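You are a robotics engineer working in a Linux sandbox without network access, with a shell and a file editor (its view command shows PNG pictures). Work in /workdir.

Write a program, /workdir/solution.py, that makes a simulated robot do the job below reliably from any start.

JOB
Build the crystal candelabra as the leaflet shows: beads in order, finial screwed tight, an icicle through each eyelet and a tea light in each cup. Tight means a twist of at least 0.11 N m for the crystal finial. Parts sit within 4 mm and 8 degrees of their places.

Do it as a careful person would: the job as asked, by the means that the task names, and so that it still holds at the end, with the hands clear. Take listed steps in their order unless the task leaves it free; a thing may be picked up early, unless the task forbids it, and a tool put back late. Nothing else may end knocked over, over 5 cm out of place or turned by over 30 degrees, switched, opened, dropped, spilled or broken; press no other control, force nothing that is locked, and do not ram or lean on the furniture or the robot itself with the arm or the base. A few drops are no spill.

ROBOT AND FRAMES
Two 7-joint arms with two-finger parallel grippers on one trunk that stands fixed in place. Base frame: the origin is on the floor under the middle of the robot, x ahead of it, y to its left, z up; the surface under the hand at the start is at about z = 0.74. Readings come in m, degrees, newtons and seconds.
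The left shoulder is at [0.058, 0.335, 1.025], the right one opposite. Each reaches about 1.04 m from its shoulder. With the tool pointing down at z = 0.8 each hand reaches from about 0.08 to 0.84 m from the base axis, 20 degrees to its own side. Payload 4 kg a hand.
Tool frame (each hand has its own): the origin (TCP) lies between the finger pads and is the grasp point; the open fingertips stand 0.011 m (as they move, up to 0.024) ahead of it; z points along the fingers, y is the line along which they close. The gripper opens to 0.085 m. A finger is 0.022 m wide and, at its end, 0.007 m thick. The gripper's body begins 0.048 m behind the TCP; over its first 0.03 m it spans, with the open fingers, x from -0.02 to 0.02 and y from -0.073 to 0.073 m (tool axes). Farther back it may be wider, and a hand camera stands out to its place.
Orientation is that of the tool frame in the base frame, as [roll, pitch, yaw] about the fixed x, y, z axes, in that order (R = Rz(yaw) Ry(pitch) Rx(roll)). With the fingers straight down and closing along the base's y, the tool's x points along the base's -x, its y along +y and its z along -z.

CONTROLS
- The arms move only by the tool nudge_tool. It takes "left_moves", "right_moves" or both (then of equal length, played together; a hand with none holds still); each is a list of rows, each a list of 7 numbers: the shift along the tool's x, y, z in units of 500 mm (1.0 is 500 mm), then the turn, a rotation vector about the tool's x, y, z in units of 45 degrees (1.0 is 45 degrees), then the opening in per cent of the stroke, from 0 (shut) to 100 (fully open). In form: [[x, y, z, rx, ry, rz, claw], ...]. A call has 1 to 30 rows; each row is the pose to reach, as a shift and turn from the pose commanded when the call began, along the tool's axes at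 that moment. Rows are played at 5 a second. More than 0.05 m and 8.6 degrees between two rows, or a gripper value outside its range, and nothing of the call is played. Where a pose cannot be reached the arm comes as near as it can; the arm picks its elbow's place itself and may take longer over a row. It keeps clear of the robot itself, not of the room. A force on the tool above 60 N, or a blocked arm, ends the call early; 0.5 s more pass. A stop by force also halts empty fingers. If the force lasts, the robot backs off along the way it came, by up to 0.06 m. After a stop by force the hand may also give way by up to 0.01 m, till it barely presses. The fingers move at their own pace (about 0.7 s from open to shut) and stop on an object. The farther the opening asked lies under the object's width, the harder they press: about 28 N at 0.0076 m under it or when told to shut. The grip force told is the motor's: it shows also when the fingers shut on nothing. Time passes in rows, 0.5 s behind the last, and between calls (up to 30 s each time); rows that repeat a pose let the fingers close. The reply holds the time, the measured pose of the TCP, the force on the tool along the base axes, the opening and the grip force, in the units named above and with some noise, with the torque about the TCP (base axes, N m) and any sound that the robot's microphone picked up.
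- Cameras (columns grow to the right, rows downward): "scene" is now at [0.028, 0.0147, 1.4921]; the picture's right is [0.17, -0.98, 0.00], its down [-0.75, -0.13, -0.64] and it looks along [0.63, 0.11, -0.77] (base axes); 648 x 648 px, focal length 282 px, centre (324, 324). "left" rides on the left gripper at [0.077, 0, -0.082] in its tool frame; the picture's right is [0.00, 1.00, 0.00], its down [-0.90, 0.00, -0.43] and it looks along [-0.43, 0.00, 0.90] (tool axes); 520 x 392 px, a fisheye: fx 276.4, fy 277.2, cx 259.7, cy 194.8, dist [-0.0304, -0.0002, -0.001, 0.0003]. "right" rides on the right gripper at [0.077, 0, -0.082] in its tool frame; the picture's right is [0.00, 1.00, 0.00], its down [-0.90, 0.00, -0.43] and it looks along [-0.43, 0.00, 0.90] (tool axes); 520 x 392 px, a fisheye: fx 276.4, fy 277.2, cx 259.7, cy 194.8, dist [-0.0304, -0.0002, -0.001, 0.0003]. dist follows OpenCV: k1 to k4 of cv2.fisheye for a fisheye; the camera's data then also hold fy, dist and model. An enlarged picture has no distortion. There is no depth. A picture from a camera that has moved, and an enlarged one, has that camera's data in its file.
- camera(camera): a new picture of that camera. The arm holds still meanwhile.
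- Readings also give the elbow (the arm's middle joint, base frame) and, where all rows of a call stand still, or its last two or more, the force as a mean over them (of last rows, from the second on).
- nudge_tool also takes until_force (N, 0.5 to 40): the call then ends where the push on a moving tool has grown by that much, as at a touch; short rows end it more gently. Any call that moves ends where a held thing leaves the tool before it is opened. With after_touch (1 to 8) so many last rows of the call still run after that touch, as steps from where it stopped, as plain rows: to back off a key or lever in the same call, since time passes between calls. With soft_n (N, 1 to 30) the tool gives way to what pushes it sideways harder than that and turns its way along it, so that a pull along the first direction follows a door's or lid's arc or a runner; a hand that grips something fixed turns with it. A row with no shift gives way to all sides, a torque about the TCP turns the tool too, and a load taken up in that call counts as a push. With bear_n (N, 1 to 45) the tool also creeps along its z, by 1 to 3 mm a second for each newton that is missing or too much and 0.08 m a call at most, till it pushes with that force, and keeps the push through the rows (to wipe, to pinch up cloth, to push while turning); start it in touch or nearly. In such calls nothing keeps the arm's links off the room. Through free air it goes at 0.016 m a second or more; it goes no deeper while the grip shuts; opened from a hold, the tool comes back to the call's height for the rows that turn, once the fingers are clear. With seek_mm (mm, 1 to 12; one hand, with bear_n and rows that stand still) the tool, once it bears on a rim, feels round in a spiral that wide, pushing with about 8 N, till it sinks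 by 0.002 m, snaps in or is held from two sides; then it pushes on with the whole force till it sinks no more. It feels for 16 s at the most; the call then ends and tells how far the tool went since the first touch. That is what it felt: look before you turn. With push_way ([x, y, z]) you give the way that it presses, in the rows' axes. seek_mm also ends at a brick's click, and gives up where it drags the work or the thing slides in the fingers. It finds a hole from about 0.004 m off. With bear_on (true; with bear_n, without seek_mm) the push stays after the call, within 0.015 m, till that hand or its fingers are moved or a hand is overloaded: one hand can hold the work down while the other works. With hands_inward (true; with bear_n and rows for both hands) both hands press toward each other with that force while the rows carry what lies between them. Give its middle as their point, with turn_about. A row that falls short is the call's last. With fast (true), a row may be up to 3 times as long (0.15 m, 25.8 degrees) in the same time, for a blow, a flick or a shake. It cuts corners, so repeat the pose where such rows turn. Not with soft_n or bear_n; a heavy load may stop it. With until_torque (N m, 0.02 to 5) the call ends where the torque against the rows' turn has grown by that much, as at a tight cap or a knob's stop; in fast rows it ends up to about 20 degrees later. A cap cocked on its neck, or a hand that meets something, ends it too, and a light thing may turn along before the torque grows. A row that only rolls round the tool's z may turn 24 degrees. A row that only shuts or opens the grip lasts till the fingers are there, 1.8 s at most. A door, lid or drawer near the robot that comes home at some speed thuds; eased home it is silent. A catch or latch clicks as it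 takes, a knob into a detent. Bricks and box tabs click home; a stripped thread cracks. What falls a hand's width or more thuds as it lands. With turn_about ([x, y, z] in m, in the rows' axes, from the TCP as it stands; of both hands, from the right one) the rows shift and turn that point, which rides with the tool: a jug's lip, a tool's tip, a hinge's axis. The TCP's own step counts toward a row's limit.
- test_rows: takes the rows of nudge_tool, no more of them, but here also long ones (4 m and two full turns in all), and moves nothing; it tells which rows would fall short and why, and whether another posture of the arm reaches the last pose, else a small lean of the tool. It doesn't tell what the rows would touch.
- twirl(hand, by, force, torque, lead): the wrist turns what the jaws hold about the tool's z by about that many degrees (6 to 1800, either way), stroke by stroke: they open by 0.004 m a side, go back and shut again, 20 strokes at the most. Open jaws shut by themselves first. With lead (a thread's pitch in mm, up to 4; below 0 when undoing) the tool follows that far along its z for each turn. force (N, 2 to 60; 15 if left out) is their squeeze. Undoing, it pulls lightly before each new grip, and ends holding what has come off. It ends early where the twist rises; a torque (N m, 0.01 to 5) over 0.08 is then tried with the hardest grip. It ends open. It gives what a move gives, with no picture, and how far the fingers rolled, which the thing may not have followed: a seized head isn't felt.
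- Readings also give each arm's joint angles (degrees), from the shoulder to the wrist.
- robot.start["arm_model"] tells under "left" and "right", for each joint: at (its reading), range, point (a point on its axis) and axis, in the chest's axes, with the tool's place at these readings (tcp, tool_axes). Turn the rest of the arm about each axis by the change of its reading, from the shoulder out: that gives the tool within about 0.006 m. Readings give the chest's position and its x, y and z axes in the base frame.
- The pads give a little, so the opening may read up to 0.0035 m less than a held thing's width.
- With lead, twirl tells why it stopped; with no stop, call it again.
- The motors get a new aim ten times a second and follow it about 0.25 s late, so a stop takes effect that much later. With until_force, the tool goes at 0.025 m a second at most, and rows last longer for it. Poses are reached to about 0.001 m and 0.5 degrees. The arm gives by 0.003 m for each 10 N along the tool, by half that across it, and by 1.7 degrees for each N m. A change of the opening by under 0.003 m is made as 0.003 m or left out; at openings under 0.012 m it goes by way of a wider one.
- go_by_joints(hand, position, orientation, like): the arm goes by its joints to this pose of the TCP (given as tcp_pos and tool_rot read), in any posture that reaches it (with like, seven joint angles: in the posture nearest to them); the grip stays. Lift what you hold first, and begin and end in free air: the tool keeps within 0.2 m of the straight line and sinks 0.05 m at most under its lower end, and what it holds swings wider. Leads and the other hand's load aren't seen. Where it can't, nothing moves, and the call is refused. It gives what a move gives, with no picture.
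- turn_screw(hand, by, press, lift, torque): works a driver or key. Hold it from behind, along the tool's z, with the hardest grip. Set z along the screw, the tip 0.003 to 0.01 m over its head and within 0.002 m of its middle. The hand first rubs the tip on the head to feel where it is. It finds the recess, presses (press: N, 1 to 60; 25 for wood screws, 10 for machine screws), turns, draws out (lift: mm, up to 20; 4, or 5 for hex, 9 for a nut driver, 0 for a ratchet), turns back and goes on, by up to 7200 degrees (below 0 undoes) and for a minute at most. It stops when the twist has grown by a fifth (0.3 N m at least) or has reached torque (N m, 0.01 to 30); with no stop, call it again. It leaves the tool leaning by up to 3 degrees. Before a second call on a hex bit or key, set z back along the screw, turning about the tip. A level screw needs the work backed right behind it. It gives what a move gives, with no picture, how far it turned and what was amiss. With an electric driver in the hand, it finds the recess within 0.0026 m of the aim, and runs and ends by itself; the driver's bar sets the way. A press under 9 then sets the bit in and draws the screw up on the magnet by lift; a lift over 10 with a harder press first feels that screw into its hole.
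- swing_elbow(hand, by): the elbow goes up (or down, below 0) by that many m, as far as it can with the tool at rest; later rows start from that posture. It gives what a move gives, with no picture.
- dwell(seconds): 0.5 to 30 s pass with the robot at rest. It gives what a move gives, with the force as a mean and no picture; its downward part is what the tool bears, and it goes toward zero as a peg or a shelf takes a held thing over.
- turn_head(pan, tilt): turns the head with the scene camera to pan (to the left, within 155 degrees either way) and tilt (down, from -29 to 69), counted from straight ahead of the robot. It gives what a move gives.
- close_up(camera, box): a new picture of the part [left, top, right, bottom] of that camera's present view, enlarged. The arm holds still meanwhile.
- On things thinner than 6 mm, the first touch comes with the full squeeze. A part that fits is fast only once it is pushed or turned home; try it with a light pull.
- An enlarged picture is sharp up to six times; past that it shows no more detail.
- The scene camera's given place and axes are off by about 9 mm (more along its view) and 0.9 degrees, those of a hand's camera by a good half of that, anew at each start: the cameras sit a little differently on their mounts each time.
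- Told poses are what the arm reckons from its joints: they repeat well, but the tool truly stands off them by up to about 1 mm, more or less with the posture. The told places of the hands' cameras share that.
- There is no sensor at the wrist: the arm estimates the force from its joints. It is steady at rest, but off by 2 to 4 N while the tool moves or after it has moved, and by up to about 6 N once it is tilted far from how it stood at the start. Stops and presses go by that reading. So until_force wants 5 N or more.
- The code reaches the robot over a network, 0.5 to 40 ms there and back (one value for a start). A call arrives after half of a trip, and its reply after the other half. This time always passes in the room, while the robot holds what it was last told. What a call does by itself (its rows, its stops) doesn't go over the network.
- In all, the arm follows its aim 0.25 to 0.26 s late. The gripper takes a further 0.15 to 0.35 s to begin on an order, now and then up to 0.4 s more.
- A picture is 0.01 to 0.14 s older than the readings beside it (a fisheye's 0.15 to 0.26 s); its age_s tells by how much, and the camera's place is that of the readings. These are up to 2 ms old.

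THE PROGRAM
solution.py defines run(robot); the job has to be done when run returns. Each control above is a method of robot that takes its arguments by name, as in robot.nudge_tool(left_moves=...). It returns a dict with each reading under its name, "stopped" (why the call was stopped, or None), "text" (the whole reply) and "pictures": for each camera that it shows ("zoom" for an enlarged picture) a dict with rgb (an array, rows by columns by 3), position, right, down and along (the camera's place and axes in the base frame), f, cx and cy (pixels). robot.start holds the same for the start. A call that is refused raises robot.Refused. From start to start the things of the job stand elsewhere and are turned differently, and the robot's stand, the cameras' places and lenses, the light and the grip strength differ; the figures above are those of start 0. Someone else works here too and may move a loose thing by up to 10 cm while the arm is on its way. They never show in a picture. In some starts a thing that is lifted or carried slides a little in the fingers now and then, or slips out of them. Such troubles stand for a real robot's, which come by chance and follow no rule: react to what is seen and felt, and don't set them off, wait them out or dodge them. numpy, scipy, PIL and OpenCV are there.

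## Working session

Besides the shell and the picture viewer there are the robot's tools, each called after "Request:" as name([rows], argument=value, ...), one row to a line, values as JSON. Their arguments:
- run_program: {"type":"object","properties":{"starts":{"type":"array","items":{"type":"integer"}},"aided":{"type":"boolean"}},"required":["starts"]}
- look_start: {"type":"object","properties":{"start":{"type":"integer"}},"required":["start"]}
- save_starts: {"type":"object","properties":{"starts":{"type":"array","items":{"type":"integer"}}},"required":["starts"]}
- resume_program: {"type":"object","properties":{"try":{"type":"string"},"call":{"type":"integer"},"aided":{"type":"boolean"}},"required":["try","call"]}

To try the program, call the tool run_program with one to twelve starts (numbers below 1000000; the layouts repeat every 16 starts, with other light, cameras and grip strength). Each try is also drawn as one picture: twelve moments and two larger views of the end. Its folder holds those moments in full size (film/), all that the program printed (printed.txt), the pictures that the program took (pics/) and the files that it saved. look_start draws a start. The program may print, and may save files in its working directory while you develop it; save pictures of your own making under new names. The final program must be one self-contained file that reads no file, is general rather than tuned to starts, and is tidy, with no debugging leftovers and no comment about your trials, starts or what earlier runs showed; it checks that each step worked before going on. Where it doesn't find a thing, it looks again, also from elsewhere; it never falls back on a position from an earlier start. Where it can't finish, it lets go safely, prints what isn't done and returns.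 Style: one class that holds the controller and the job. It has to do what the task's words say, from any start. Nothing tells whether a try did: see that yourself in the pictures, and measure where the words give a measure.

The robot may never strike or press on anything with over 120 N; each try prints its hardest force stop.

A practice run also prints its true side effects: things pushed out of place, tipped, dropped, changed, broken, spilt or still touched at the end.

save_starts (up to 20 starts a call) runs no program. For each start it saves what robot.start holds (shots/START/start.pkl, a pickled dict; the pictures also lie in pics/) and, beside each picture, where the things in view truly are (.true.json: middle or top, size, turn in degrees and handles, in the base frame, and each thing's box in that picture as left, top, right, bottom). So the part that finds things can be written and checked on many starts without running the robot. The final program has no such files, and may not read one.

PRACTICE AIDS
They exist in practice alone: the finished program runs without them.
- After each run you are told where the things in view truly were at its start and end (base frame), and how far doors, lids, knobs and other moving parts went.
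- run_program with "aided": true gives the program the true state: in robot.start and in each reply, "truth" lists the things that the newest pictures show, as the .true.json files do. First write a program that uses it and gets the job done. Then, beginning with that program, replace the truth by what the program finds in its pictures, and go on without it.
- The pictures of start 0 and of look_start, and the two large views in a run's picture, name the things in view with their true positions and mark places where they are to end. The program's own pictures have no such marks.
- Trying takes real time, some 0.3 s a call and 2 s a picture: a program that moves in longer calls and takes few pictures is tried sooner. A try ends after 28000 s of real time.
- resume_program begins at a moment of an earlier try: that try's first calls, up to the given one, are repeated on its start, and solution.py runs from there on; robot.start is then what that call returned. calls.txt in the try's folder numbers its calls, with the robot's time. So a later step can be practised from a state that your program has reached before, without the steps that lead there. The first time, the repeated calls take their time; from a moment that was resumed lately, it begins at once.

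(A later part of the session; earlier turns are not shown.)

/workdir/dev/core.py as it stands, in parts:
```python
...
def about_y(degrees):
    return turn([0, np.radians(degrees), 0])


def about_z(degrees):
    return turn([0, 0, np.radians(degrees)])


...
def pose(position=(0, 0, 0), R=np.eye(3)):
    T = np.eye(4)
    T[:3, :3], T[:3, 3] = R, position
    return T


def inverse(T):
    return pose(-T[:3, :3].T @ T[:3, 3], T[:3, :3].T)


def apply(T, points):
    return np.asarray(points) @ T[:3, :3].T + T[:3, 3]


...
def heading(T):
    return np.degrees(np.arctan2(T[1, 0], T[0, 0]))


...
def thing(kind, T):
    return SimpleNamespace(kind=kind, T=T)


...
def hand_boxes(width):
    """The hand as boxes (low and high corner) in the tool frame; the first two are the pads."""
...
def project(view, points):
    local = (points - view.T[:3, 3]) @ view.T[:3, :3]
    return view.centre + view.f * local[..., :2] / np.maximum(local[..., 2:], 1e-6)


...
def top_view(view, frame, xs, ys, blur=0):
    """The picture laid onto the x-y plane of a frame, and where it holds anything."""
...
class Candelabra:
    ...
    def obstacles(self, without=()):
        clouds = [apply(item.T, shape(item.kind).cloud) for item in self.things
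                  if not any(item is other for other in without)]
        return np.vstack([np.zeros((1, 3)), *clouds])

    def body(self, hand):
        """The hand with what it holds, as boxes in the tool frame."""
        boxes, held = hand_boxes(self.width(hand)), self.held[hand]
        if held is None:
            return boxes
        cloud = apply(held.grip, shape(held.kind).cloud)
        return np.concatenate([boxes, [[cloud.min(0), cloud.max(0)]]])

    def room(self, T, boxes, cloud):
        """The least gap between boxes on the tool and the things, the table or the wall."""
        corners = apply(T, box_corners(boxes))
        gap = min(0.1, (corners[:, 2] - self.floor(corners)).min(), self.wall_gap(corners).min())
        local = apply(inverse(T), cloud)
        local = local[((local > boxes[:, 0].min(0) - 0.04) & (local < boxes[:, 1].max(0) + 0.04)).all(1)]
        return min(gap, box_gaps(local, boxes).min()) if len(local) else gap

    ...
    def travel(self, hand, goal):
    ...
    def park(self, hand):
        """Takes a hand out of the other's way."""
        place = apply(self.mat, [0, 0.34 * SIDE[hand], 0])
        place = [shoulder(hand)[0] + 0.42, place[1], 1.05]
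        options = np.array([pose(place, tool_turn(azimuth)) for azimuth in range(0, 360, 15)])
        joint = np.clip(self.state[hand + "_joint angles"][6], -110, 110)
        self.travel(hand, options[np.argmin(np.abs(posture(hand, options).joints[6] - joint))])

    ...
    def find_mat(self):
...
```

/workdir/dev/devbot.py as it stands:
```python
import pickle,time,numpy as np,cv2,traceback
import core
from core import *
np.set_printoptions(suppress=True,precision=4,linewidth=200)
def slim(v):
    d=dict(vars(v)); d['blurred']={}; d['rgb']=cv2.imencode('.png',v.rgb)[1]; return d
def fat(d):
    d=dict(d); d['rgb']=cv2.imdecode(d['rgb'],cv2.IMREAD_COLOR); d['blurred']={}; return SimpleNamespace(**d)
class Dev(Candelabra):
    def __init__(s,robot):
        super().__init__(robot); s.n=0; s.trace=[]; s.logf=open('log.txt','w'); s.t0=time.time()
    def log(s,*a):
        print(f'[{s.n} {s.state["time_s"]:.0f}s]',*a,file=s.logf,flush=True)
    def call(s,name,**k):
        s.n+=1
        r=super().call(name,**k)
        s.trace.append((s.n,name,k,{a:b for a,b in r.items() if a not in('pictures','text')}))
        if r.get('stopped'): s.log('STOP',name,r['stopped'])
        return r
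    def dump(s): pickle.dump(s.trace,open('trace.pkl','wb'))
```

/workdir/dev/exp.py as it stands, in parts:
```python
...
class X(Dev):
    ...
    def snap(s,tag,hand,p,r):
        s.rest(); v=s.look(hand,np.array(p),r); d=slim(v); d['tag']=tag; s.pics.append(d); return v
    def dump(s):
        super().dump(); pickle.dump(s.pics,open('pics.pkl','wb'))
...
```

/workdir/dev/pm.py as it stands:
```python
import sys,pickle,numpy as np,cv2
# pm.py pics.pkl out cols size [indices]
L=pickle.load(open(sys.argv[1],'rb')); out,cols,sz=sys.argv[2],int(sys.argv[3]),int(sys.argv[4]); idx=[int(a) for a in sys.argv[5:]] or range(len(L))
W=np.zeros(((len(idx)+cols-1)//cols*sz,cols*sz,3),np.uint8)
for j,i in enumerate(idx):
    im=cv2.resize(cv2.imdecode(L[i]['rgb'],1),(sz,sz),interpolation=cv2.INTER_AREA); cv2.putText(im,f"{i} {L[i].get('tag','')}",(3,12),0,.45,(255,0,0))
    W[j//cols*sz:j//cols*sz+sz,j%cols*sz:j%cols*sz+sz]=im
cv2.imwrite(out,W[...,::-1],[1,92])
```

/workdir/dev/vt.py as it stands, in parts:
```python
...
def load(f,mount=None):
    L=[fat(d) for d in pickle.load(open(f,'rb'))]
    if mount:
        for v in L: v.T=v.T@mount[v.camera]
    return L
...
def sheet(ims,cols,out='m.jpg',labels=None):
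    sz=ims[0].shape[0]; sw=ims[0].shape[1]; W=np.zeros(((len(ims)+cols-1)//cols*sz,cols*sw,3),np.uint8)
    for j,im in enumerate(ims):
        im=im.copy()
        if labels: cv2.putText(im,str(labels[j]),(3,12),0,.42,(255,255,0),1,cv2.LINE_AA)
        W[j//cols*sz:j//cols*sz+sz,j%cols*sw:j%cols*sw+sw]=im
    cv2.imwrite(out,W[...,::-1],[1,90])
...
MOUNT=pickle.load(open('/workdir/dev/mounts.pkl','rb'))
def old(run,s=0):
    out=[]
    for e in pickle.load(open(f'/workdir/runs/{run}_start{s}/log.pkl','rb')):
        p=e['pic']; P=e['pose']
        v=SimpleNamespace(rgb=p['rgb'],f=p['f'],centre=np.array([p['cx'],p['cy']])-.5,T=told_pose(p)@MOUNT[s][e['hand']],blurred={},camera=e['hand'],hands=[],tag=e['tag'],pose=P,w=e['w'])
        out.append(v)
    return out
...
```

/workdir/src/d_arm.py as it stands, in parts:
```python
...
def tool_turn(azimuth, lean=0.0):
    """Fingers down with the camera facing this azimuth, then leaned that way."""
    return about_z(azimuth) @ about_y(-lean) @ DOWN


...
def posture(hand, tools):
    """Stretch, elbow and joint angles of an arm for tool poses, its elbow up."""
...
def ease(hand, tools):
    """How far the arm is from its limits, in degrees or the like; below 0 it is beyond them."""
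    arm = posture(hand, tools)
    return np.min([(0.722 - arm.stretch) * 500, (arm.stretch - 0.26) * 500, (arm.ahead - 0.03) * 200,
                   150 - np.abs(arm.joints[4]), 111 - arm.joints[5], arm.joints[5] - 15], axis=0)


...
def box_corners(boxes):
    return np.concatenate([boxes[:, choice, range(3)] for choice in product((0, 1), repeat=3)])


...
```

Request:
run_program(starts=[10,11,1,4,6,8])

```text
start 10: the program ran to its end; ended at 61 s after 127 calls; force stops 0; side effects: none; picture: runs/012_start10/film.png
truly, at the start (base frame, m): candelabra base middle [0.545, 0.186, 0.84], turned -76.0 degrees; silver stem foot middle [0.696, 0.089, 0.761], turned -55.0 degrees; teal crystal bead middle [0.609, -0.125, 0.762], turned 108.0 degrees; rhinestone spacer middle [0.676, 0.212, 0.753], turned 176.0 degrees; clear crystal ball middle [0.705, -0.106, 0.767], turned 107.0 degrees; rhinestone spacer middle [0.463, 0.155, 0.753], turned 102.0 degrees; candelabra crown middle [0.505, 0.522, 0.757], turned -128.0 degrees; teal crystal bead middle [0.683, -0.22, 0.754], turned 131.0 degrees; crystal peg cup middle [0.465, -0.214, 0.765], turned -166.0 degrees; gold tea light middle [0.312, 0.338, 0.765], turned -6.0 degrees; teal icicle middle [0.491, 0.289, 0.787], turned -76.0 degrees; crystal peg cup middle [0.391, 0.156, 0.765], turned -96.0 degrees; gold tea light middle [0.435, 0.243, 0.767], turned -81.0 degrees; teal icicle middle [0.532, 0.299, 0.787], turned -76.0 degrees; crystal peg cup middle [0.431, -0.028, 0.765], turned 43.0 degrees; gold tea light middle [0.279, 0.458, 0.764], turned -45.0 degrees
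truly, at the end (base frame, m): candelabra base middle [0.545, 0.186, 0.84], turned -76.0 degrees; silver stem foot middle [0.696, 0.089, 0.761], turned -55.0 degrees; teal crystal bead middle [0.609, -0.125, 0.762], turned 108.0 degrees; rhinestone spacer middle [0.676, 0.212, 0.753], turned 176.0 degrees; clear crystal ball middle [0.705, -0.106, 0.767], turned 107.0 degrees; rhinestone spacer middle [0.463, 0.155, 0.753], turned 102.0 degrees; candelabra crown middle [0.505, 0.522, 0.757], turned -128.0 degrees; teal crystal bead middle [0.683, -0.22, 0.754], turned 131.0 degrees; crystal peg cup middle [0.465, -0.214, 0.765], turned -166.0 degrees; gold tea light middle [0.312, 0.338, 0.765], turned -6.0 degrees; teal icicle middle [0.491, 0.289, 0.787], turned -76.0 degrees; crystal peg cup middle [0.391, 0.156, 0.765], turned -96.0 degrees; gold tea light middle [0.435, 0.243, 0.767], turned -81.0 degrees; teal icicle middle [0.532, 0.299, 0.787], turned -76.0 degrees; crystal peg cup middle [0.431, -0.028, 0.765], turned 43.0 degrees; gold tea light middle [0.279, 0.458, 0.764], turned -45.0 degrees
wall gap 0.208 rejoint 1 real 82 6854

start 11: the program ran to its end; ended at 72 s after 132 calls; force stops 0; side effects: none; picture: runs/012_start11/film.png
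truly, at the start (base frame, m): candelabra base middle [0.465, 0.04, 0.84], turned -93.0 degrees; silver stem foot middle [0.564, 0.001, 0.761], turned 89.0 degrees; teal crystal bead middle [0.424, -0.129, 0.762], turned 170.0 degrees; rhinestone spacer middle [0.617, 0.058, 0.749], turned -17.0 degrees; clear crystal ball middle [0.552, -0.212, 0.767], turned -156.0 degrees; rhinestone spacer middle [0.468, -0.266, 0.753], turned -80.0 degrees; candelabra crown middle [0.512, 0.293, 0.757], turned -93.0 degrees; teal crystal bead middle [0.295, 0.009, 0.762], turned -18.0 degrees; crystal peg cup middle [0.316, -0.331, 0.759], turned 14.0 degrees; gold tea light middle [0.298, 0.139, 0.767], turned 1.0 degrees; teal icicle middle [0.443, 0.154, 0.787], turned -93.0 degrees; crystal peg cup middle [0.359, 0.081, 0.765], turned 167.0 degrees; gold tea light middle [0.348, 0.248, 0.767], turned -11.0 degrees; teal icicle middle [0.485, 0.152, 0.787], turned -93.0 degrees; crystal peg cup middle [0.316, -0.14, 0.762], turned -83.0 degrees; gold tea light middle [0.283, 0.271, 0.764], turned -169.0 degrees
truly, at the end (base frame, m): candelabra base middle [0.465, 0.04, 0.84], turned -93.0 degrees; silver stem foot middle [0.564, 0.001, 0.761], turned 89.0 degrees; teal crystal bead middle [0.424, -0.129, 0.762], turned 170.0 degrees; rhinestone spacer middle [0.617, 0.058, 0.749], turned -17.0 degrees; clear crystal ball middle [0.552, -0.212, 0.767], turned -156.0 degrees; rhinestone spacer middle [0.468, -0.266, 0.753], turned -80.0 degrees; candelabra crown middle [0.512, 0.293, 0.757], turned -93.0 degrees; teal crystal bead middle [0.295, 0.009, 0.762], turned -18.0 degrees; crystal peg cup middle [0.316, -0.331, 0.759], turned 14.0 degrees; gold tea light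 middle [0.298, 0.139, 0.767], turned 1.0 degrees; teal icicle middle [0.443, 0.154, 0.787], turned -93.0 degrees; crystal peg cup middle [0.359, 0.081, 0.765], turned 167.0 degrees; gold tea light middle [0.348, 0.248, 0.767], turned -11.0 degrees; teal icicle middle [0.485, 0.152, 0.787], turned -93.0 degrees; crystal peg cup middle [0.316, -0.14, 0.762], turned -83.0 degrees; gold tea light middle [0.283, 0.271, 0.764], turned -169.0 degrees
wall gap 0.177 rejoint 1 real 92 6855

start 1: the program ran to its end; ended at 78 s after 132 calls; force stops 0; side effects: none; picture: runs/012_start1/film.png
truly, at the start (base frame, m): candelabra base middle [0.62, -0.063, 0.84], turned -94.0 degrees; silver stem foot middle [0.659, -0.283, 0.761], turned 12.0 degrees; teal crystal bead middle [0.688, -0.422, 0.762], turned 37.0 degrees; rhinestone spacer middle [0.751, -0.051, 0.753], turned 104.0 degrees; clear crystal ball middle [0.71, -0.358, 0.767], turned 154.0 degrees; rhinestone spacer middle [0.436, -0.39, 0.753], turned 29.0 degrees; candelabra crown middle [0.678, 0.259, 0.757], turned 166.0 degrees; teal crystal bead middle [0.578, -0.244, 0.762], turned 8.0 degrees; crystal peg cup middle [0.434, -0.223, 0.765], turned -149.0 degrees; gold tea light middle [0.518, 0.028, 0.767], turned -98.0 degrees; teal icicle middle [0.6, 0.051, 0.787], turned -94.0 degrees; crystal peg cup middle [0.462, -0.329, 0.762], turned -44.0 degrees; gold tea light middle [0.519, 0.082, 0.767], turned -100.0 degrees; teal icicle middle [0.642, 0.048, 0.787], turned -94.0 degrees; crystal peg cup middle [0.47, -0.103, 0.765], turned 175.0 degrees; gold tea light middle [0.517, 0.338, 0.764], turned -136.0 degrees
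truly, at the end (base frame, m): candelabra base middle [0.62, -0.063, 0.84], turned -94.0 degrees; silver stem foot middle [0.659, -0.283, 0.761], turned 12.0 degrees; teal crystal bead middle [0.688, -0.422, 0.762], turned 37.0 degrees; rhinestone spacer middle [0.751, -0.051, 0.753], turned 104.0 degrees; clear crystal ball middle [0.71, -0.358, 0.767], turned 154.0 degrees; rhinestone spacer middle [0.436, -0.39, 0.753], turned 29.0 degrees; candelabra crown middle [0.678, 0.259, 0.757], turned 166.0 degrees; teal crystal bead middle [0.578, -0.244, 0.762], turned 8.0 degrees; crystal peg cup middle [0.434, -0.223, 0.765], turned -149.0 degrees; gold tea light middle [0.518, 0.028, 0.767], turned -98.0 degrees; teal icicle middle [0.6, 0.051, 0.787], turned -94.0 degrees; crystal peg cup middle [0.462, -0.329, 0.762], turned -44.0 degrees; gold tea light middle [0.519, 0.082, 0.767], turned -100.0 degrees; teal icicle middle [0.642, 0.048, 0.787], turned -94.0 degrees; crystal peg cup middle [0.47, -0.103, 0.765], turned 175.0 degrees; gold tea light middle [0.517, 0.338, 0.764], turned -136.0 degrees
wall gap 0.206 rejoint 3 real 95 6855

start 4: the program ran to its end; ended at 67 s after 130 calls; force stops 0; side effects: none; picture: runs/012_start4/film.png
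truly, at the start (base frame, m): candelabra base middle [0.497, 0.143, 0.84], turned -77.0 degrees; silver stem foot middle [0.58, 0.208, 0.761], turned -169.0 degrees; teal crystal bead middle [0.581, -0.108, 0.762], turned -150.0 degrees; rhinestone spacer middle [0.617, 0.105, 0.753], turned 64.0 degrees; clear crystal ball middle [0.778, -0.126, 0.759], turned -140.0 degrees; rhinestone spacer middle [0.404, 0.102, 0.753], turned -104.0 degrees; candelabra crown middle [0.455, 0.426, 0.757], turned -94.0 degrees; teal crystal bead middle [0.563, -0.041, 0.762], turned -125.0 degrees; crystal peg cup middle [0.489, -0.048, 0.765], turned -7.0 degrees; gold tea light middle [0.308, 0.384, 0.767], turned -62.0 degrees; teal icicle middle [0.444, 0.247, 0.787], turned -77.0 degrees; crystal peg cup middle [0.366, 0.094, 0.765], turned 104.0 degrees; gold tea light middle [0.25, 0.486, 0.765], turned -145.0 degrees; teal icicle middle [0.485, 0.256, 0.787], turned -77.0 degrees; crystal peg cup middle [0.419, -0.222, 0.765], turned -150.0 degrees; gold tea light middle [0.277, 0.228, 0.764], turned 26.0 degrees
truly, at the end (base frame, m): candelabra base middle [0.497, 0.143, 0.84], turned -77.0 degrees; silver stem foot middle [0.58, 0.208, 0.761], turned -169.0 degrees; teal crystal bead middle [0.581, -0.108, 0.762], turned -150.0 degrees; rhinestone spacer middle [0.617, 0.105, 0.753], turned 64.0 degrees; clear crystal ball middle [0.778, -0.126, 0.759], turned -140.0 degrees; rhinestone spacer middle [0.404, 0.102, 0.753], turned -104.0 degrees; candelabra crown middle [0.455, 0.426, 0.757], turned -94.0 degrees; teal crystal bead middle [0.563, -0.041, 0.762], turned -125.0 degrees; crystal peg cup middle [0.489, -0.048, 0.765], turned -7.0 degrees; gold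 tea light middle [0.308, 0.384, 0.767], turned -62.0 degrees; teal icicle middle [0.444, 0.247, 0.787], turned -77.0 degrees; crystal peg cup middle [0.366, 0.094, 0.765], turned 104.0 degrees; gold tea light middle [0.25, 0.486, 0.765], turned -145.0 degrees; teal icicle middle [0.485, 0.256, 0.787], turned -77.0 degrees; crystal peg cup middle [0.419, -0.222, 0.765], turned -150.0 degrees; gold tea light middle [0.277, 0.228, 0.764], turned 26.0 degrees
wall gap 0.181 rejoint 0 real 88 6855

start 6: the program ran to its end; ended at 67 s after 130 calls; force stops 0; side effects: none; picture: runs/012_start6/film.png
truly, at the start (base frame, m): candelabra base middle [0.526, -0.004, 0.84], turned 111.0 degrees; silver stem foot middle [0.6, -0.218, 0.761], turned 147.0 degrees; teal crystal bead middle [0.516, -0.111, 0.762], turned -94.0 degrees; rhinestone spacer middle [0.604, -0.139, 0.753], turned 72.0 degrees; clear crystal ball middle [0.68, -0.287, 0.759], turned 180.0 degrees; rhinestone spacer middle [0.333, -0.182, 0.753], turned 145.0 degrees; candelabra crown middle [0.555, 0.257, 0.757], turned -94.0 degrees; teal crystal bead middle [0.44, -0.241, 0.762], turned 85.0 degrees; crystal peg cup middle [0.327, 0.049, 0.765], turned -3.0 degrees; gold tea light middle [0.321, 0.138, 0.765], turned -71.0 degrees; teal icicle middle [0.481, 0.12, 0.787], turned -94.0 degrees; crystal peg cup middle [0.482, -0.182, 0.765], turned 172.0 degrees; gold tea light middle [0.417, 0.111, 0.767], turned -130.0 degrees; teal icicle middle [0.523, 0.117, 0.787], turned -94.0 degrees; crystal peg cup middle [0.29, -0.3, 0.757], turned 10.0 degrees; gold tea light middle [0.327, 0.307, 0.764], turned 44.0 degrees
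truly, at the end (base frame, m): candelabra base middle [0.526, -0.004, 0.84], turned 111.0 degrees; silver stem foot middle [0.6, -0.218, 0.761], turned 147.0 degrees; teal crystal bead middle [0.516, -0.111, 0.762], turned -94.0 degrees; rhinestone spacer middle [0.604, -0.139, 0.753], turned 72.0 degrees; clear crystal ball middle [0.68, -0.287, 0.759], turned 180.0 degrees; rhinestone spacer middle [0.333, -0.182, 0.753], turned 145.0 degrees; candelabra crown middle [0.555, 0.257, 0.757], turned -94.0 degrees; teal crystal bead middle [0.44, -0.241, 0.762], turned 85.0 degrees; crystal peg cup middle [0.327, 0.049, 0.765], turned -3.0 degrees; gold tea light middle [0.321, 0.138, 0.765], turned -71.0 degrees; teal icicle middle [0.481, 0.12, 0.787], turned -94.0 degrees; crystal peg cup middle [0.482, -0.182, 0.765], turned 172.0 degrees; gold tea light middle [0.417, 0.111, 0.767], turned -130.0 degrees; teal icicle middle [0.523, 0.117, 0.787], turned -94.0 degrees; crystal peg cup middle [0.29, -0.3, 0.757], turned 10.0 degrees; gold tea light middle [0.327, 0.307, 0.764], turned 44.0 degrees
wall gap 0.049 rejoint 1 real 85 6867

start 8: the program ran to its end; ended at 67 s after 130 calls; force stops 0; side effects: none; picture: runs/012_start8/film.png
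truly, at the start (base frame, m): candelabra base middle [0.566, 0.076, 0.84], turned -4.0 degrees; silver stem foot middle [0.696, -0.056, 0.761], turned 157.0 degrees; teal crystal bead middle [0.381, -0.057, 0.756], turned -74.0 degrees; rhinestone spacer middle [0.737, 0.051, 0.749], turned -16.0 degrees; clear crystal ball middle [0.754, -0.235, 0.767], turned -3.0 degrees; rhinestone spacer middle [0.454, -0.217, 0.753], turned 158.0 degrees; candelabra crown middle [0.568, 0.397, 0.757], turned 5.0 degrees; teal crystal bead middle [0.591, -0.163, 0.762], turned -35.0 degrees; crystal peg cup middle [0.591, -0.043, 0.765], turned -175.0 degrees; gold tea light middle [0.422, 0.497, 0.759], turned -22.0 degrees; teal icicle middle [0.54, 0.183, 0.787], turned -83.0 degrees; crystal peg cup middle [0.44, -0.138, 0.765], turned 169.0 degrees; gold tea light middle [0.368, 0.199, 0.764], turned 128.0 degrees; teal icicle middle [0.581, 0.188, 0.787], turned -83.0 degrees; crystal peg cup middle [0.636, -0.245, 0.765], turned -116.0 degrees; gold tea light middle [0.362, 0.421, 0.767], turned -166.0 degrees
truly, at the end (base frame, m): candelabra base middle [0.566, 0.076, 0.84], turned -4.0 degrees; silver stem foot middle [0.696, -0.056, 0.761], turned 157.0 degrees; teal crystal bead middle [0.381, -0.057, 0.756], turned -74.0 degrees; rhinestone spacer middle [0.737, 0.051, 0.749], turned -16.0 degrees; clear crystal ball middle [0.754, -0.235, 0.767], turned -3.0 degrees; rhinestone spacer middle [0.454, -0.217, 0.753], turned 158.0 degrees; candelabra crown middle [0.568, 0.397, 0.757], turned 5.0 degrees; teal crystal bead middle [0.591, -0.163, 0.762], turned -35.0 degrees; crystal peg cup middle [0.591, -0.043, 0.765], turned -175.0 degrees; gold tea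 light middle [0.422, 0.497, 0.759], turned -22.0 degrees; teal icicle middle [0.54, 0.183, 0.787], turned -83.0 degrees; crystal peg cup middle [0.44, -0.138, 0.765], turned 169.0 degrees; gold tea light middle [0.368, 0.199, 0.764], turned 128.0 degrees; teal icicle middle [0.581, 0.188, 0.787], turned -83.0 degrees; crystal peg cup middle [0.636, -0.245, 0.765], turned -116.0 degrees; gold tea light middle [0.362, 0.421, 0.767], turned -166.0 degrees
wall gap 0.245 rejoint 2 real 84 6867
```

```bash
cd /workdir && cat > solution.py <<'EOF'
import sys,os,time
sys.path.insert(0,'/workdir/dev')
from exp import *
def run(robot):
    c=X(robot)
    try:
        c.mount=pickle.load(open('/workdir/dev/mounts.pkl','rb'))[0]
        c.find_mat(); c.park('right'); c.park('left')
        c.things=[thing('base',pose((.586,.063,.748)))]
        cr=pose((.614,.319,.748),about_z(2))
        def views(h,targets,azs,slants,d):
            for az in azs:
              for sl in slants:
                for tag,p,r in targets:
                    p=np.array(p); lean=min(0,35-sl); R=tool_turn(az,lean)
                    T=pose(p+d*(about_z(az)@about_y(sl)@UP)-R@CAMERA[:3,3],R)
                    lead=apply(T,box_corners(hand_boxes(.085)))
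                    if ease(h,T)<0 or abs(posture(h,T).joints[6])>160 or lead[:,2].min()<.835 or c.room(T,c.body(h),c.obstacles())<.015 or apply(inverse(c.mat),lead)[:,0].max()>.2: c.log('skip',tag,az,sl); continue
                    try: c.travel(h,T)
                    except Trouble as e: c.log(e); continue
                    c.snap(tag,h,p,r)
                    if tag=='hub':
                        for t2,q in (('socket',(-.076,0,.007)),('eyelet',(-.054,-.054,.005))): c.snap(t2,h,apply(cr,q),.02)
        views('left',[('hub',(.614,.319,.757),.025),('light',(.471,.258,.767),.03),('icicle',(.555,.175,.80),.06)],[90,180,270],[15,55],.23)
        c.park('left')
        L=pickle.load(open('/workdir/runs/003_start0/log.pkl','rb'))
        views('right',[('finial',(.578,-.035,.76),.04),('cup',(.569,-.111,.77),.03),('ball',(.729,-.246,.767),.03),('bead',(.432,-.057,.762),.025),('spacer',(.411,.073,.753),.02)],[-90,-150,150],[15,55],.23)
        views('right',[('rod',(.586,.063,.92),.02)],[-90,-135,180,135],[20,75],.15)
        views('right',[('plate',(.586,.063,.76),.085)],[-90,180],[55],.27)
    finally: c.dump()
EOF
cat > dev/t5.py <<'EOF'
from vt import *
def scan(run,s):
    D=pickle.load(open(f'/workdir/runs/{run}_start{s}/scan.pkl','rb'))
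    return [[fat(v) for v in t] for h in D['st'] for t in D['st'][h]],D['mat'],D
if __name__=='__main__':
    S,mat,D=scan('007',0)
    xs,ys=np.arange(-.62,.62,.0008),np.arange(-.3,.3,.0008)
    F=mat@pose(R=np.array([[0,-1,0],[-1,0,0],[0,0,-1.]]).T)
    best=np.full((len(ys),len(xs)),9.); im=np.zeros((len(ys),len(xs),3)); cnt=np.zeros(best.shape)
    G=apply(F,np.stack([*np.meshgrid(xs,ys),np.zeros(best.shape)],-1))
    for t in S:
        any_=np.zeros(best.shape,bool)
        for v in t:
            rgb,ok=top_view(v,F,xs,ys); d=np.linalg.norm((G-v.T[:3,3])[...,:2],axis=-1); m=ok&(d<best); im[m]=rgb[m]; best[m]=d[m]; any_|=ok; v.blurred={}
        cnt+=any_
    im=im.astype('u1'); cv2.imwrite('m.jpg',im[...,::-1],[1,88]); 
EOF
python dev/t5.py
```

```text
(no output)
```

View /workdir/m.jpg

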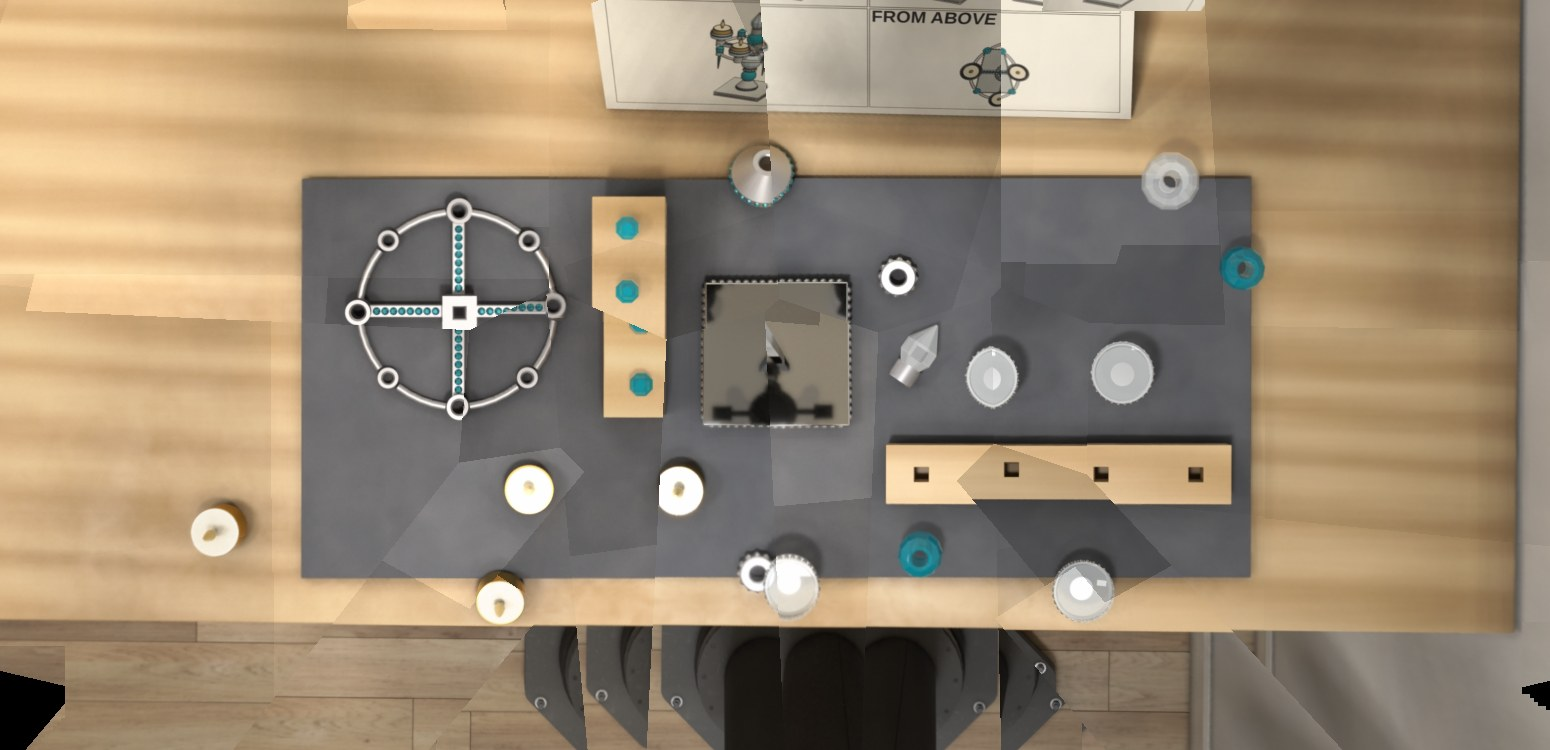

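```bash
cd /workdir && sed -i 's/(.578,-.035,.76)/(.587,-.049,.76)/' solution.py
```

```text
(no output)
```

Request:
run_program(starts=[0])

```text
start 0: the program ran to its end; ended at 112 s after 102 calls; force stops 0; side effects: none; picture: runs/013_start0/film.png
truly, at the start (base frame, m): candelabra base middle [0.586, 0.063, 0.84], turned -88.0 degrees; silver stem foot middle [0.73, 0.079, 0.76], turned 65.0 degrees; teal crystal bead middle [0.432, -0.057, 0.762], turned -127.0 degrees; rhinestone spacer middle [0.649, -0.032, 0.753], turned 116.0 degrees; clear crystal ball middle [0.729, -0.246, 0.767], turned 61.0 degrees; rhinestone spacer middle [0.411, 0.073, 0.753], turned 153.0 degrees; candelabra crown middle [0.614, 0.319, 0.757], turned -88.0 degrees; teal crystal bead middle [0.665, -0.304, 0.762], turned -38.0 degrees; crystal peg cup middle [0.406, -0.186, 0.757], turned 114.0 degrees; gold tea light middle [0.383, 0.277, 0.764], turned -176.0 degrees; teal icicle middle [0.555, 0.175, 0.787], turned -88.0 degrees; crystal peg cup middle [0.575, -0.214, 0.765], turned 150.0 degrees; gold tea light middle [0.471, 0.258, 0.767], turned 94.0 degrees; teal icicle middle [0.597, 0.176, 0.787], turned -88.0 degrees; crystal peg cup middle [0.569, -0.111, 0.765], turned 148.0 degrees; gold tea light middle [0.433, 0.503, 0.759], turned 141.0 degrees
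truly, at the end (base frame, m): candelabra base middle [0.586, 0.063, 0.84], turned -88.0 degrees; silver stem foot middle [0.73, 0.079, 0.76], turned 65.0 degrees; teal crystal bead middle [0.432, -0.057, 0.762], turned -127.0 degrees; rhinestone spacer middle [0.649, -0.032, 0.753], turned 116.0 degrees; clear crystal ball middle [0.729, -0.246, 0.767], turned 61.0 degrees; rhinestone spacer middle [0.411, 0.073, 0.753], turned 153.0 degrees; candelabra crown middle [0.614, 0.319, 0.757], turned -88.0 degrees; teal crystal bead middle [0.665, -0.304, 0.762], turned -38.0 degrees; crystal peg cup middle [0.406, -0.186, 0.757], turned 114.0 degrees; gold tea light middle [0.383, 0.277, 0.764], turned -176.0 degrees; teal icicle middle [0.555, 0.175, 0.787], turned -88.0 degrees; crystal peg cup middle [0.575, -0.214, 0.765], turned 150.0 degrees; gold tea light middle [0.471, 0.258, 0.767], turned 94.0 degrees; teal icicle middle [0.597, 0.176, 0.787], turned -88.0 degrees; crystal peg cup middle [0.569, -0.111, 0.765], turned 148.0 degrees; gold tea light middle [0.433, 0.503, 0.759], turned 141.0 degrees
```

```bash
cd /workdir && grep -c skip runs/013_start0/log.txt; python dev/pm.py runs/013_start0/pics.pkl m.jpg 10 156
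```

```text
31
```

View /workdir/m.jpg

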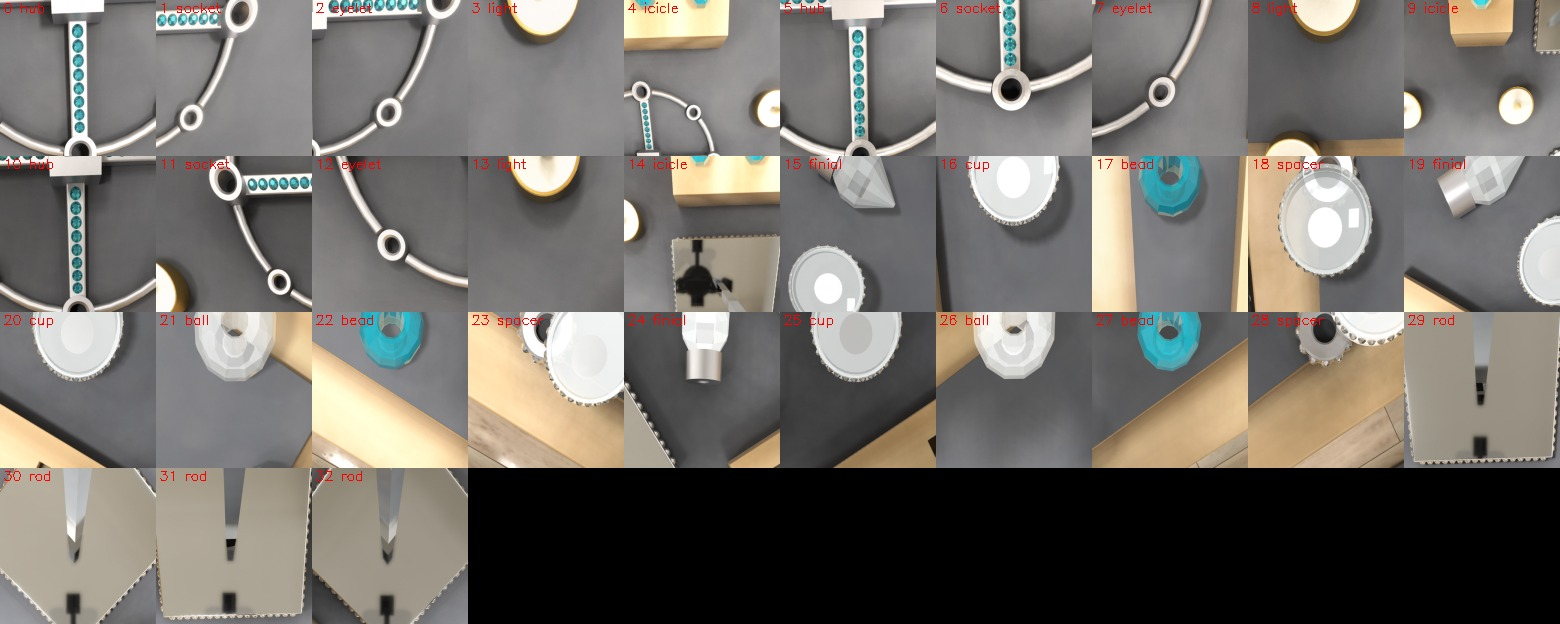

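```bash
cd /workdir && sed -i 's/lean=min(0,35-sl)/lean=max(0,sl-35)/; s/about_z(az)@about_y(sl)/about_z(az+180)@about_y(sl)/; s/\[90,180,270\],\[15,55\],.23/[0,90,180,270],[15,50],.24/; s/\[-90,-150,150\],\[15,55\],.23/[-90,-160,130],[15,50],.24/; s/\[-90,-135,180,135\],\[20,75\],.15/[-90,-135,90,135],[20,70],.2/;s/\[-90,180\],\[55\],.27/[-90,90,-30],[45],.33/' solution.py
```

```text
(no output)
```

Request:
run_program(starts=[0])

```text
start 0: the program ran to its end; ended at 164 s after 153 calls; force stops 0; side effects: none; picture: runs/014_start0/film.png
truly, at the start (base frame, m): candelabra base middle [0.586, 0.063, 0.84], turned -88.0 degrees; silver stem foot middle [0.73, 0.079, 0.76], turned 65.0 degrees; teal crystal bead middle [0.432, -0.057, 0.762], turned -127.0 degrees; rhinestone spacer middle [0.649, -0.032, 0.753], turned 116.0 degrees; clear crystal ball middle [0.729, -0.246, 0.767], turned 61.0 degrees; rhinestone spacer middle [0.411, 0.073, 0.753], turned 153.0 degrees; candelabra crown middle [0.614, 0.319, 0.757], turned -88.0 degrees; teal crystal bead middle [0.665, -0.304, 0.762], turned -38.0 degrees; crystal peg cup middle [0.406, -0.186, 0.757], turned 114.0 degrees; gold tea light middle [0.383, 0.277, 0.764], turned -176.0 degrees; teal icicle middle [0.555, 0.175, 0.787], turned -88.0 degrees; crystal peg cup middle [0.575, -0.214, 0.765], turned 150.0 degrees; gold tea light middle [0.471, 0.258, 0.767], turned 94.0 degrees; teal icicle middle [0.597, 0.176, 0.787], turned -88.0 degrees; crystal peg cup middle [0.569, -0.111, 0.765], turned 148.0 degrees; gold tea light middle [0.433, 0.503, 0.759], turned 141.0 degrees
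truly, at the end (base frame, m): candelabra base middle [0.586, 0.063, 0.84], turned -88.0 degrees; silver stem foot middle [0.73, 0.079, 0.76], turned 65.0 degrees; teal crystal bead middle [0.432, -0.057, 0.762], turned -127.0 degrees; rhinestone spacer middle [0.649, -0.032, 0.753], turned 116.0 degrees; clear crystal ball middle [0.729, -0.246, 0.767], turned 61.0 degrees; rhinestone spacer middle [0.411, 0.073, 0.753], turned 153.0 degrees; candelabra crown middle [0.614, 0.319, 0.757], turned -88.0 degrees; teal crystal bead middle [0.665, -0.304, 0.762], turned -38.0 degrees; crystal peg cup middle [0.406, -0.186, 0.757], turned 114.0 degrees; gold tea light middle [0.383, 0.277, 0.764], turned -176.0 degrees; teal icicle middle [0.555, 0.175, 0.787], turned -88.0 degrees; crystal peg cup middle [0.575, -0.214, 0.765], turned 150.0 degrees; gold tea light middle [0.471, 0.258, 0.767], turned 94.0 degrees; teal icicle middle [0.597, 0.176, 0.787], turned -88.0 degrees; crystal peg cup middle [0.569, -0.111, 0.765], turned 148.0 degrees; gold tea light middle [0.433, 0.503, 0.759], turned 141.0 degrees
```

```bash
cd /workdir && grep -c skip runs/014_start0/log.txt; python dev/pm.py runs/014_start0/pics.pkl m.jpg 10 156
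```

```text
25
```

View /workdir/m.jpg

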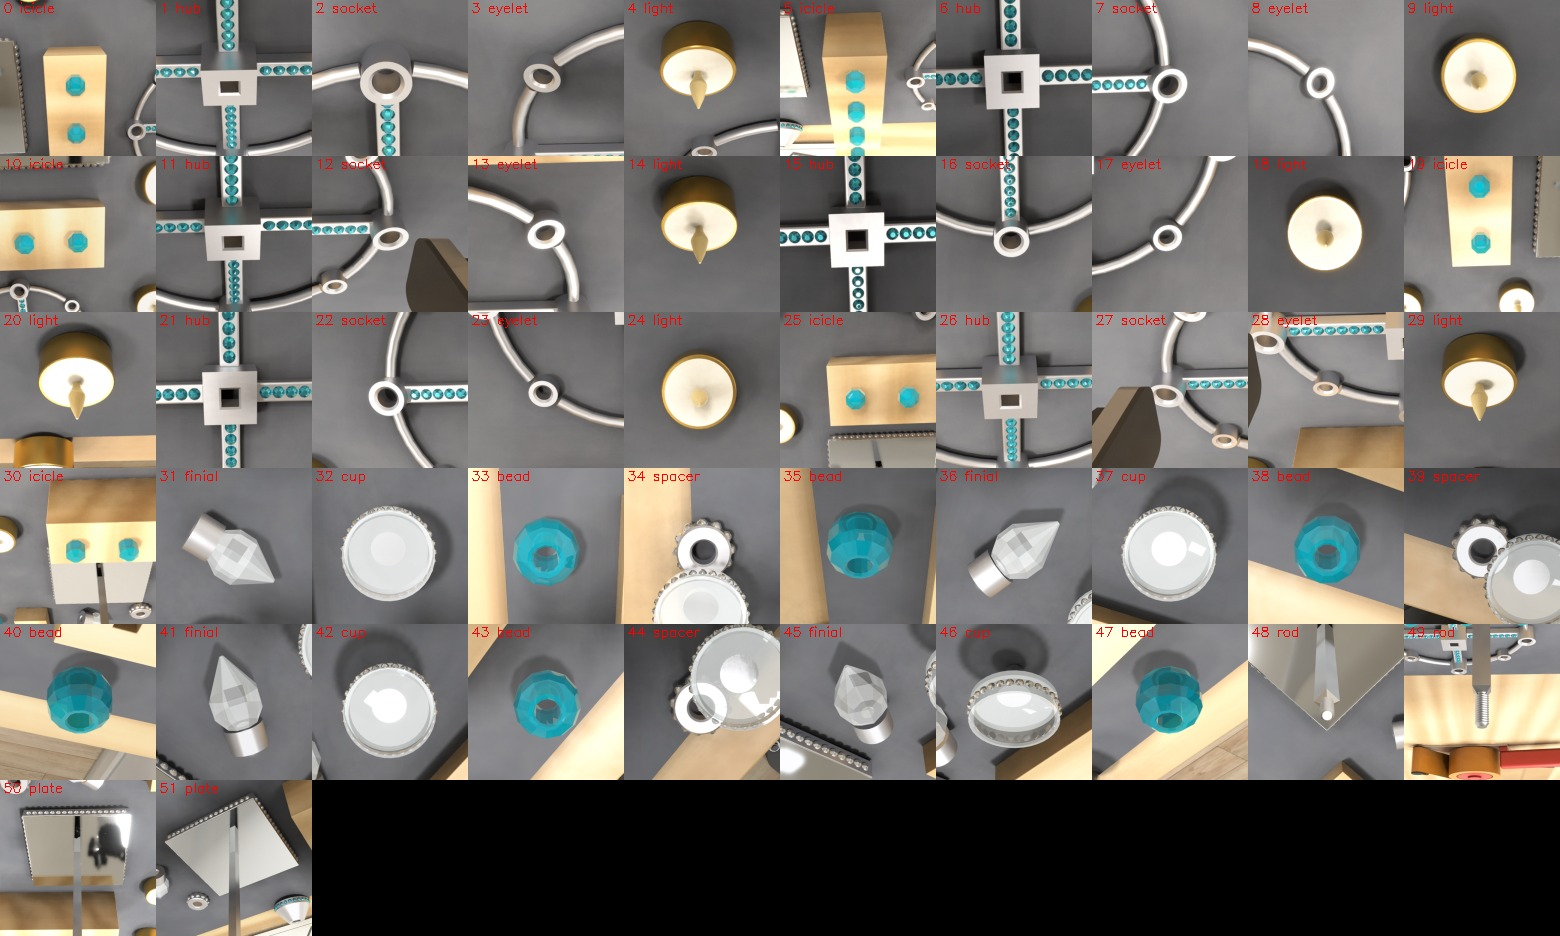

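```bash
cd /workdir && cat >> dev/vt.py <<'EOF'
def tomo(pairs,rmax,zr,size=390,profile=None,at=(0,0),phis=None):
    res=max(rmax,zr[1]-zr[0])/size
    n=size//2; rs=(np.arange(n)+.5)*res*2; zs=zr[1]-(np.arange(n)+.5)*res*2
    acc=np.zeros((n,n)); cnt=0
    for v,T in pairs:
        g=cv2.GaussianBlur(np.sqrt(v.rgb.astype('f4')+8),(0,0),1.0); gx=cv2.Sobel(g,-1,1,0); gy=cv2.Sobel(g,-1,0,1)
        for ph in np.linspace(0,2*np.pi,60,endpoint=False):
            e=np.array([np.cos(ph),np.sin(ph),0]); t=np.array([-e[1],e[0],0])
            P=apply(T,(rs[None,:,None]*e+zs[:,None,None]*UP+[*at,0])*MM); q=project(v,P).astype('f4')
            c=P[n//2,n//4]; d=project(v,c+T[:3,:3]@t*MM)-project(v,c); w=np.linalg.norm(d); d/=w
            s=np.linalg.norm(cv2.remap(gx,q,None,1)*(-d[1])+cv2.remap(gy,q,None,1)*d[0],axis=-1)
            acc+=s/(s+2); cnt+=1
    acc/=cnt; im=cv2.applyColorMap(np.uint8(255*np.clip((acc-np.percentile(acc,20))/(acc.max()-np.percentile(acc,20)),0,1)),cv2.COLORMAP_INFERNO)[...,::-1]
    im=cv2.resize(np.ascontiguousarray(im),(size,size),interpolation=cv2.INTER_CUBIC); o=im.copy(); grid=2 if res*size<30 else 5
    for g in np.arange(0,res*size,grid): c=int(g/res); cv2.line(o,(c,0),(c,size),(0,200,255)); cv2.putText(im,f'{g:.0f}',(c-5,size-3),0,.36,(0,255,255))
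    for g in np.arange(np.ceil(zs[-1]/grid)*grid,zr[1],grid): c=int((zr[1]-g)/res); cv2.line(o,(0,c),(size,c),(0,200,255)); cv2.putText(im,f'{g:.0f}',(size-22,c),0,.36,(0,255,255))
    im=cv2.addWeighted(im,.8,o,.2,0)
    if profile is not None: cv2.polylines(im,[np.int32([[p[0]/res,(zr[1]-p[1])/res] for p in profile])],True,(0,255,0),1,cv2.LINE_AA)
    return im
def flat_fit(kind,T,vs,slack=2*MM,z=True):
    f=thing(kind,T)
    for k in range(2):
        f=fit(f,vs,slack=slack,upright=True,finest=.3*MM)
        if z: f.T[2,3]=T[2,3]
        slack=MM
    return f
EOF
cat > dev/t6.py <<'EOF'
from vt import *
A=load('runs/014_start0/pics.pkl'); B=load('runs/010_start11/pics.pkl',MOUNT[11]); O=old('003'); O4=old('004')
def sel(tag): return [v for v in A if v.tag==tag]
ims=[];lab=[]
for kind,p,vs,r,zr in [('light',(.471,.258,.748),sel('light'),22,(-2,42)),('cup',(.569,-.111,.748),sel('cup')+O[4:6],25,(10,38)),('bead',(.432,-.057,.748),sel('bead')+O[8:10],20,(-2,31)),
    ('spacer',(.649,-.032,.748),O[2:4],16,(-3,13)),('ball',(.729,-.246,.748),O[6:8],24,(-2,41)),('foot',(.564,.001,.748),B[0:2],27,(-2,29))]:
    f=fit(thing(kind,pose(p)),vs,upright=True); print(kind,(f.T[:3,3]-p)*1e3,round(f.score,2)); f.T[2,3]=f.T[2,3] if len(vs)>2 else .748
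    ims.append(tomo([(v,f.T) for v in vs],r,zr,profile=PROFILES[kind])); lab.append(kind)
cr=thing('crown',pose((.614,.319,.748),about_z(2))); vs=sel('hub')+sel('socket')+sel('eyelet')
f=fit(cr,vs,upright=True); print('crown',f.T[:3,3],heading(f.T),f.score)
for kind,at in (('socket',SOCKETS[2]),('eyelet',EYELETS[2])):
    g=fit(thing(kind,f.T@pose([*at*MM,0])),sel(kind),upright=True); q=(inverse(f.T)@g.T)[:3,3]*1e3; print(kind,q,np.hypot(*q[:2]),g.score); g.T[2,3]=f.T[2,3]
    ims.append(tomo([(v,g.T) for v in sel(kind)],14,(-2,18),profile=PROFILES[kind])); lab.append(kind)
sheet(ims,4,labels=lab)
EOF
python dev/t6.py
```

```text
light [-0.0866 -0.7386 -0.5463] 0.64
cup [-0.3073 -0.1248  1.046 ] 0.59
bead [ 0.1158 -0.9613  0.521 ] 0.55
spacer [0.8481 0.1691 1.2401] 0.5
ball [0.033  0.0111 3.4863] 0.51
foot [ 2.4423 -0.3042  3.5344] 0.4
crown [0.6129 0.3175 0.7469] 1.3999864803346798 0.3333887196607569
socket [-77.7166   0.3521   2.1718] 77.71735614113032 0.5087925943054754
eyelet [-54.4347 -54.7011   0.3525] 77.1708661012696 0.4464349106437403
```

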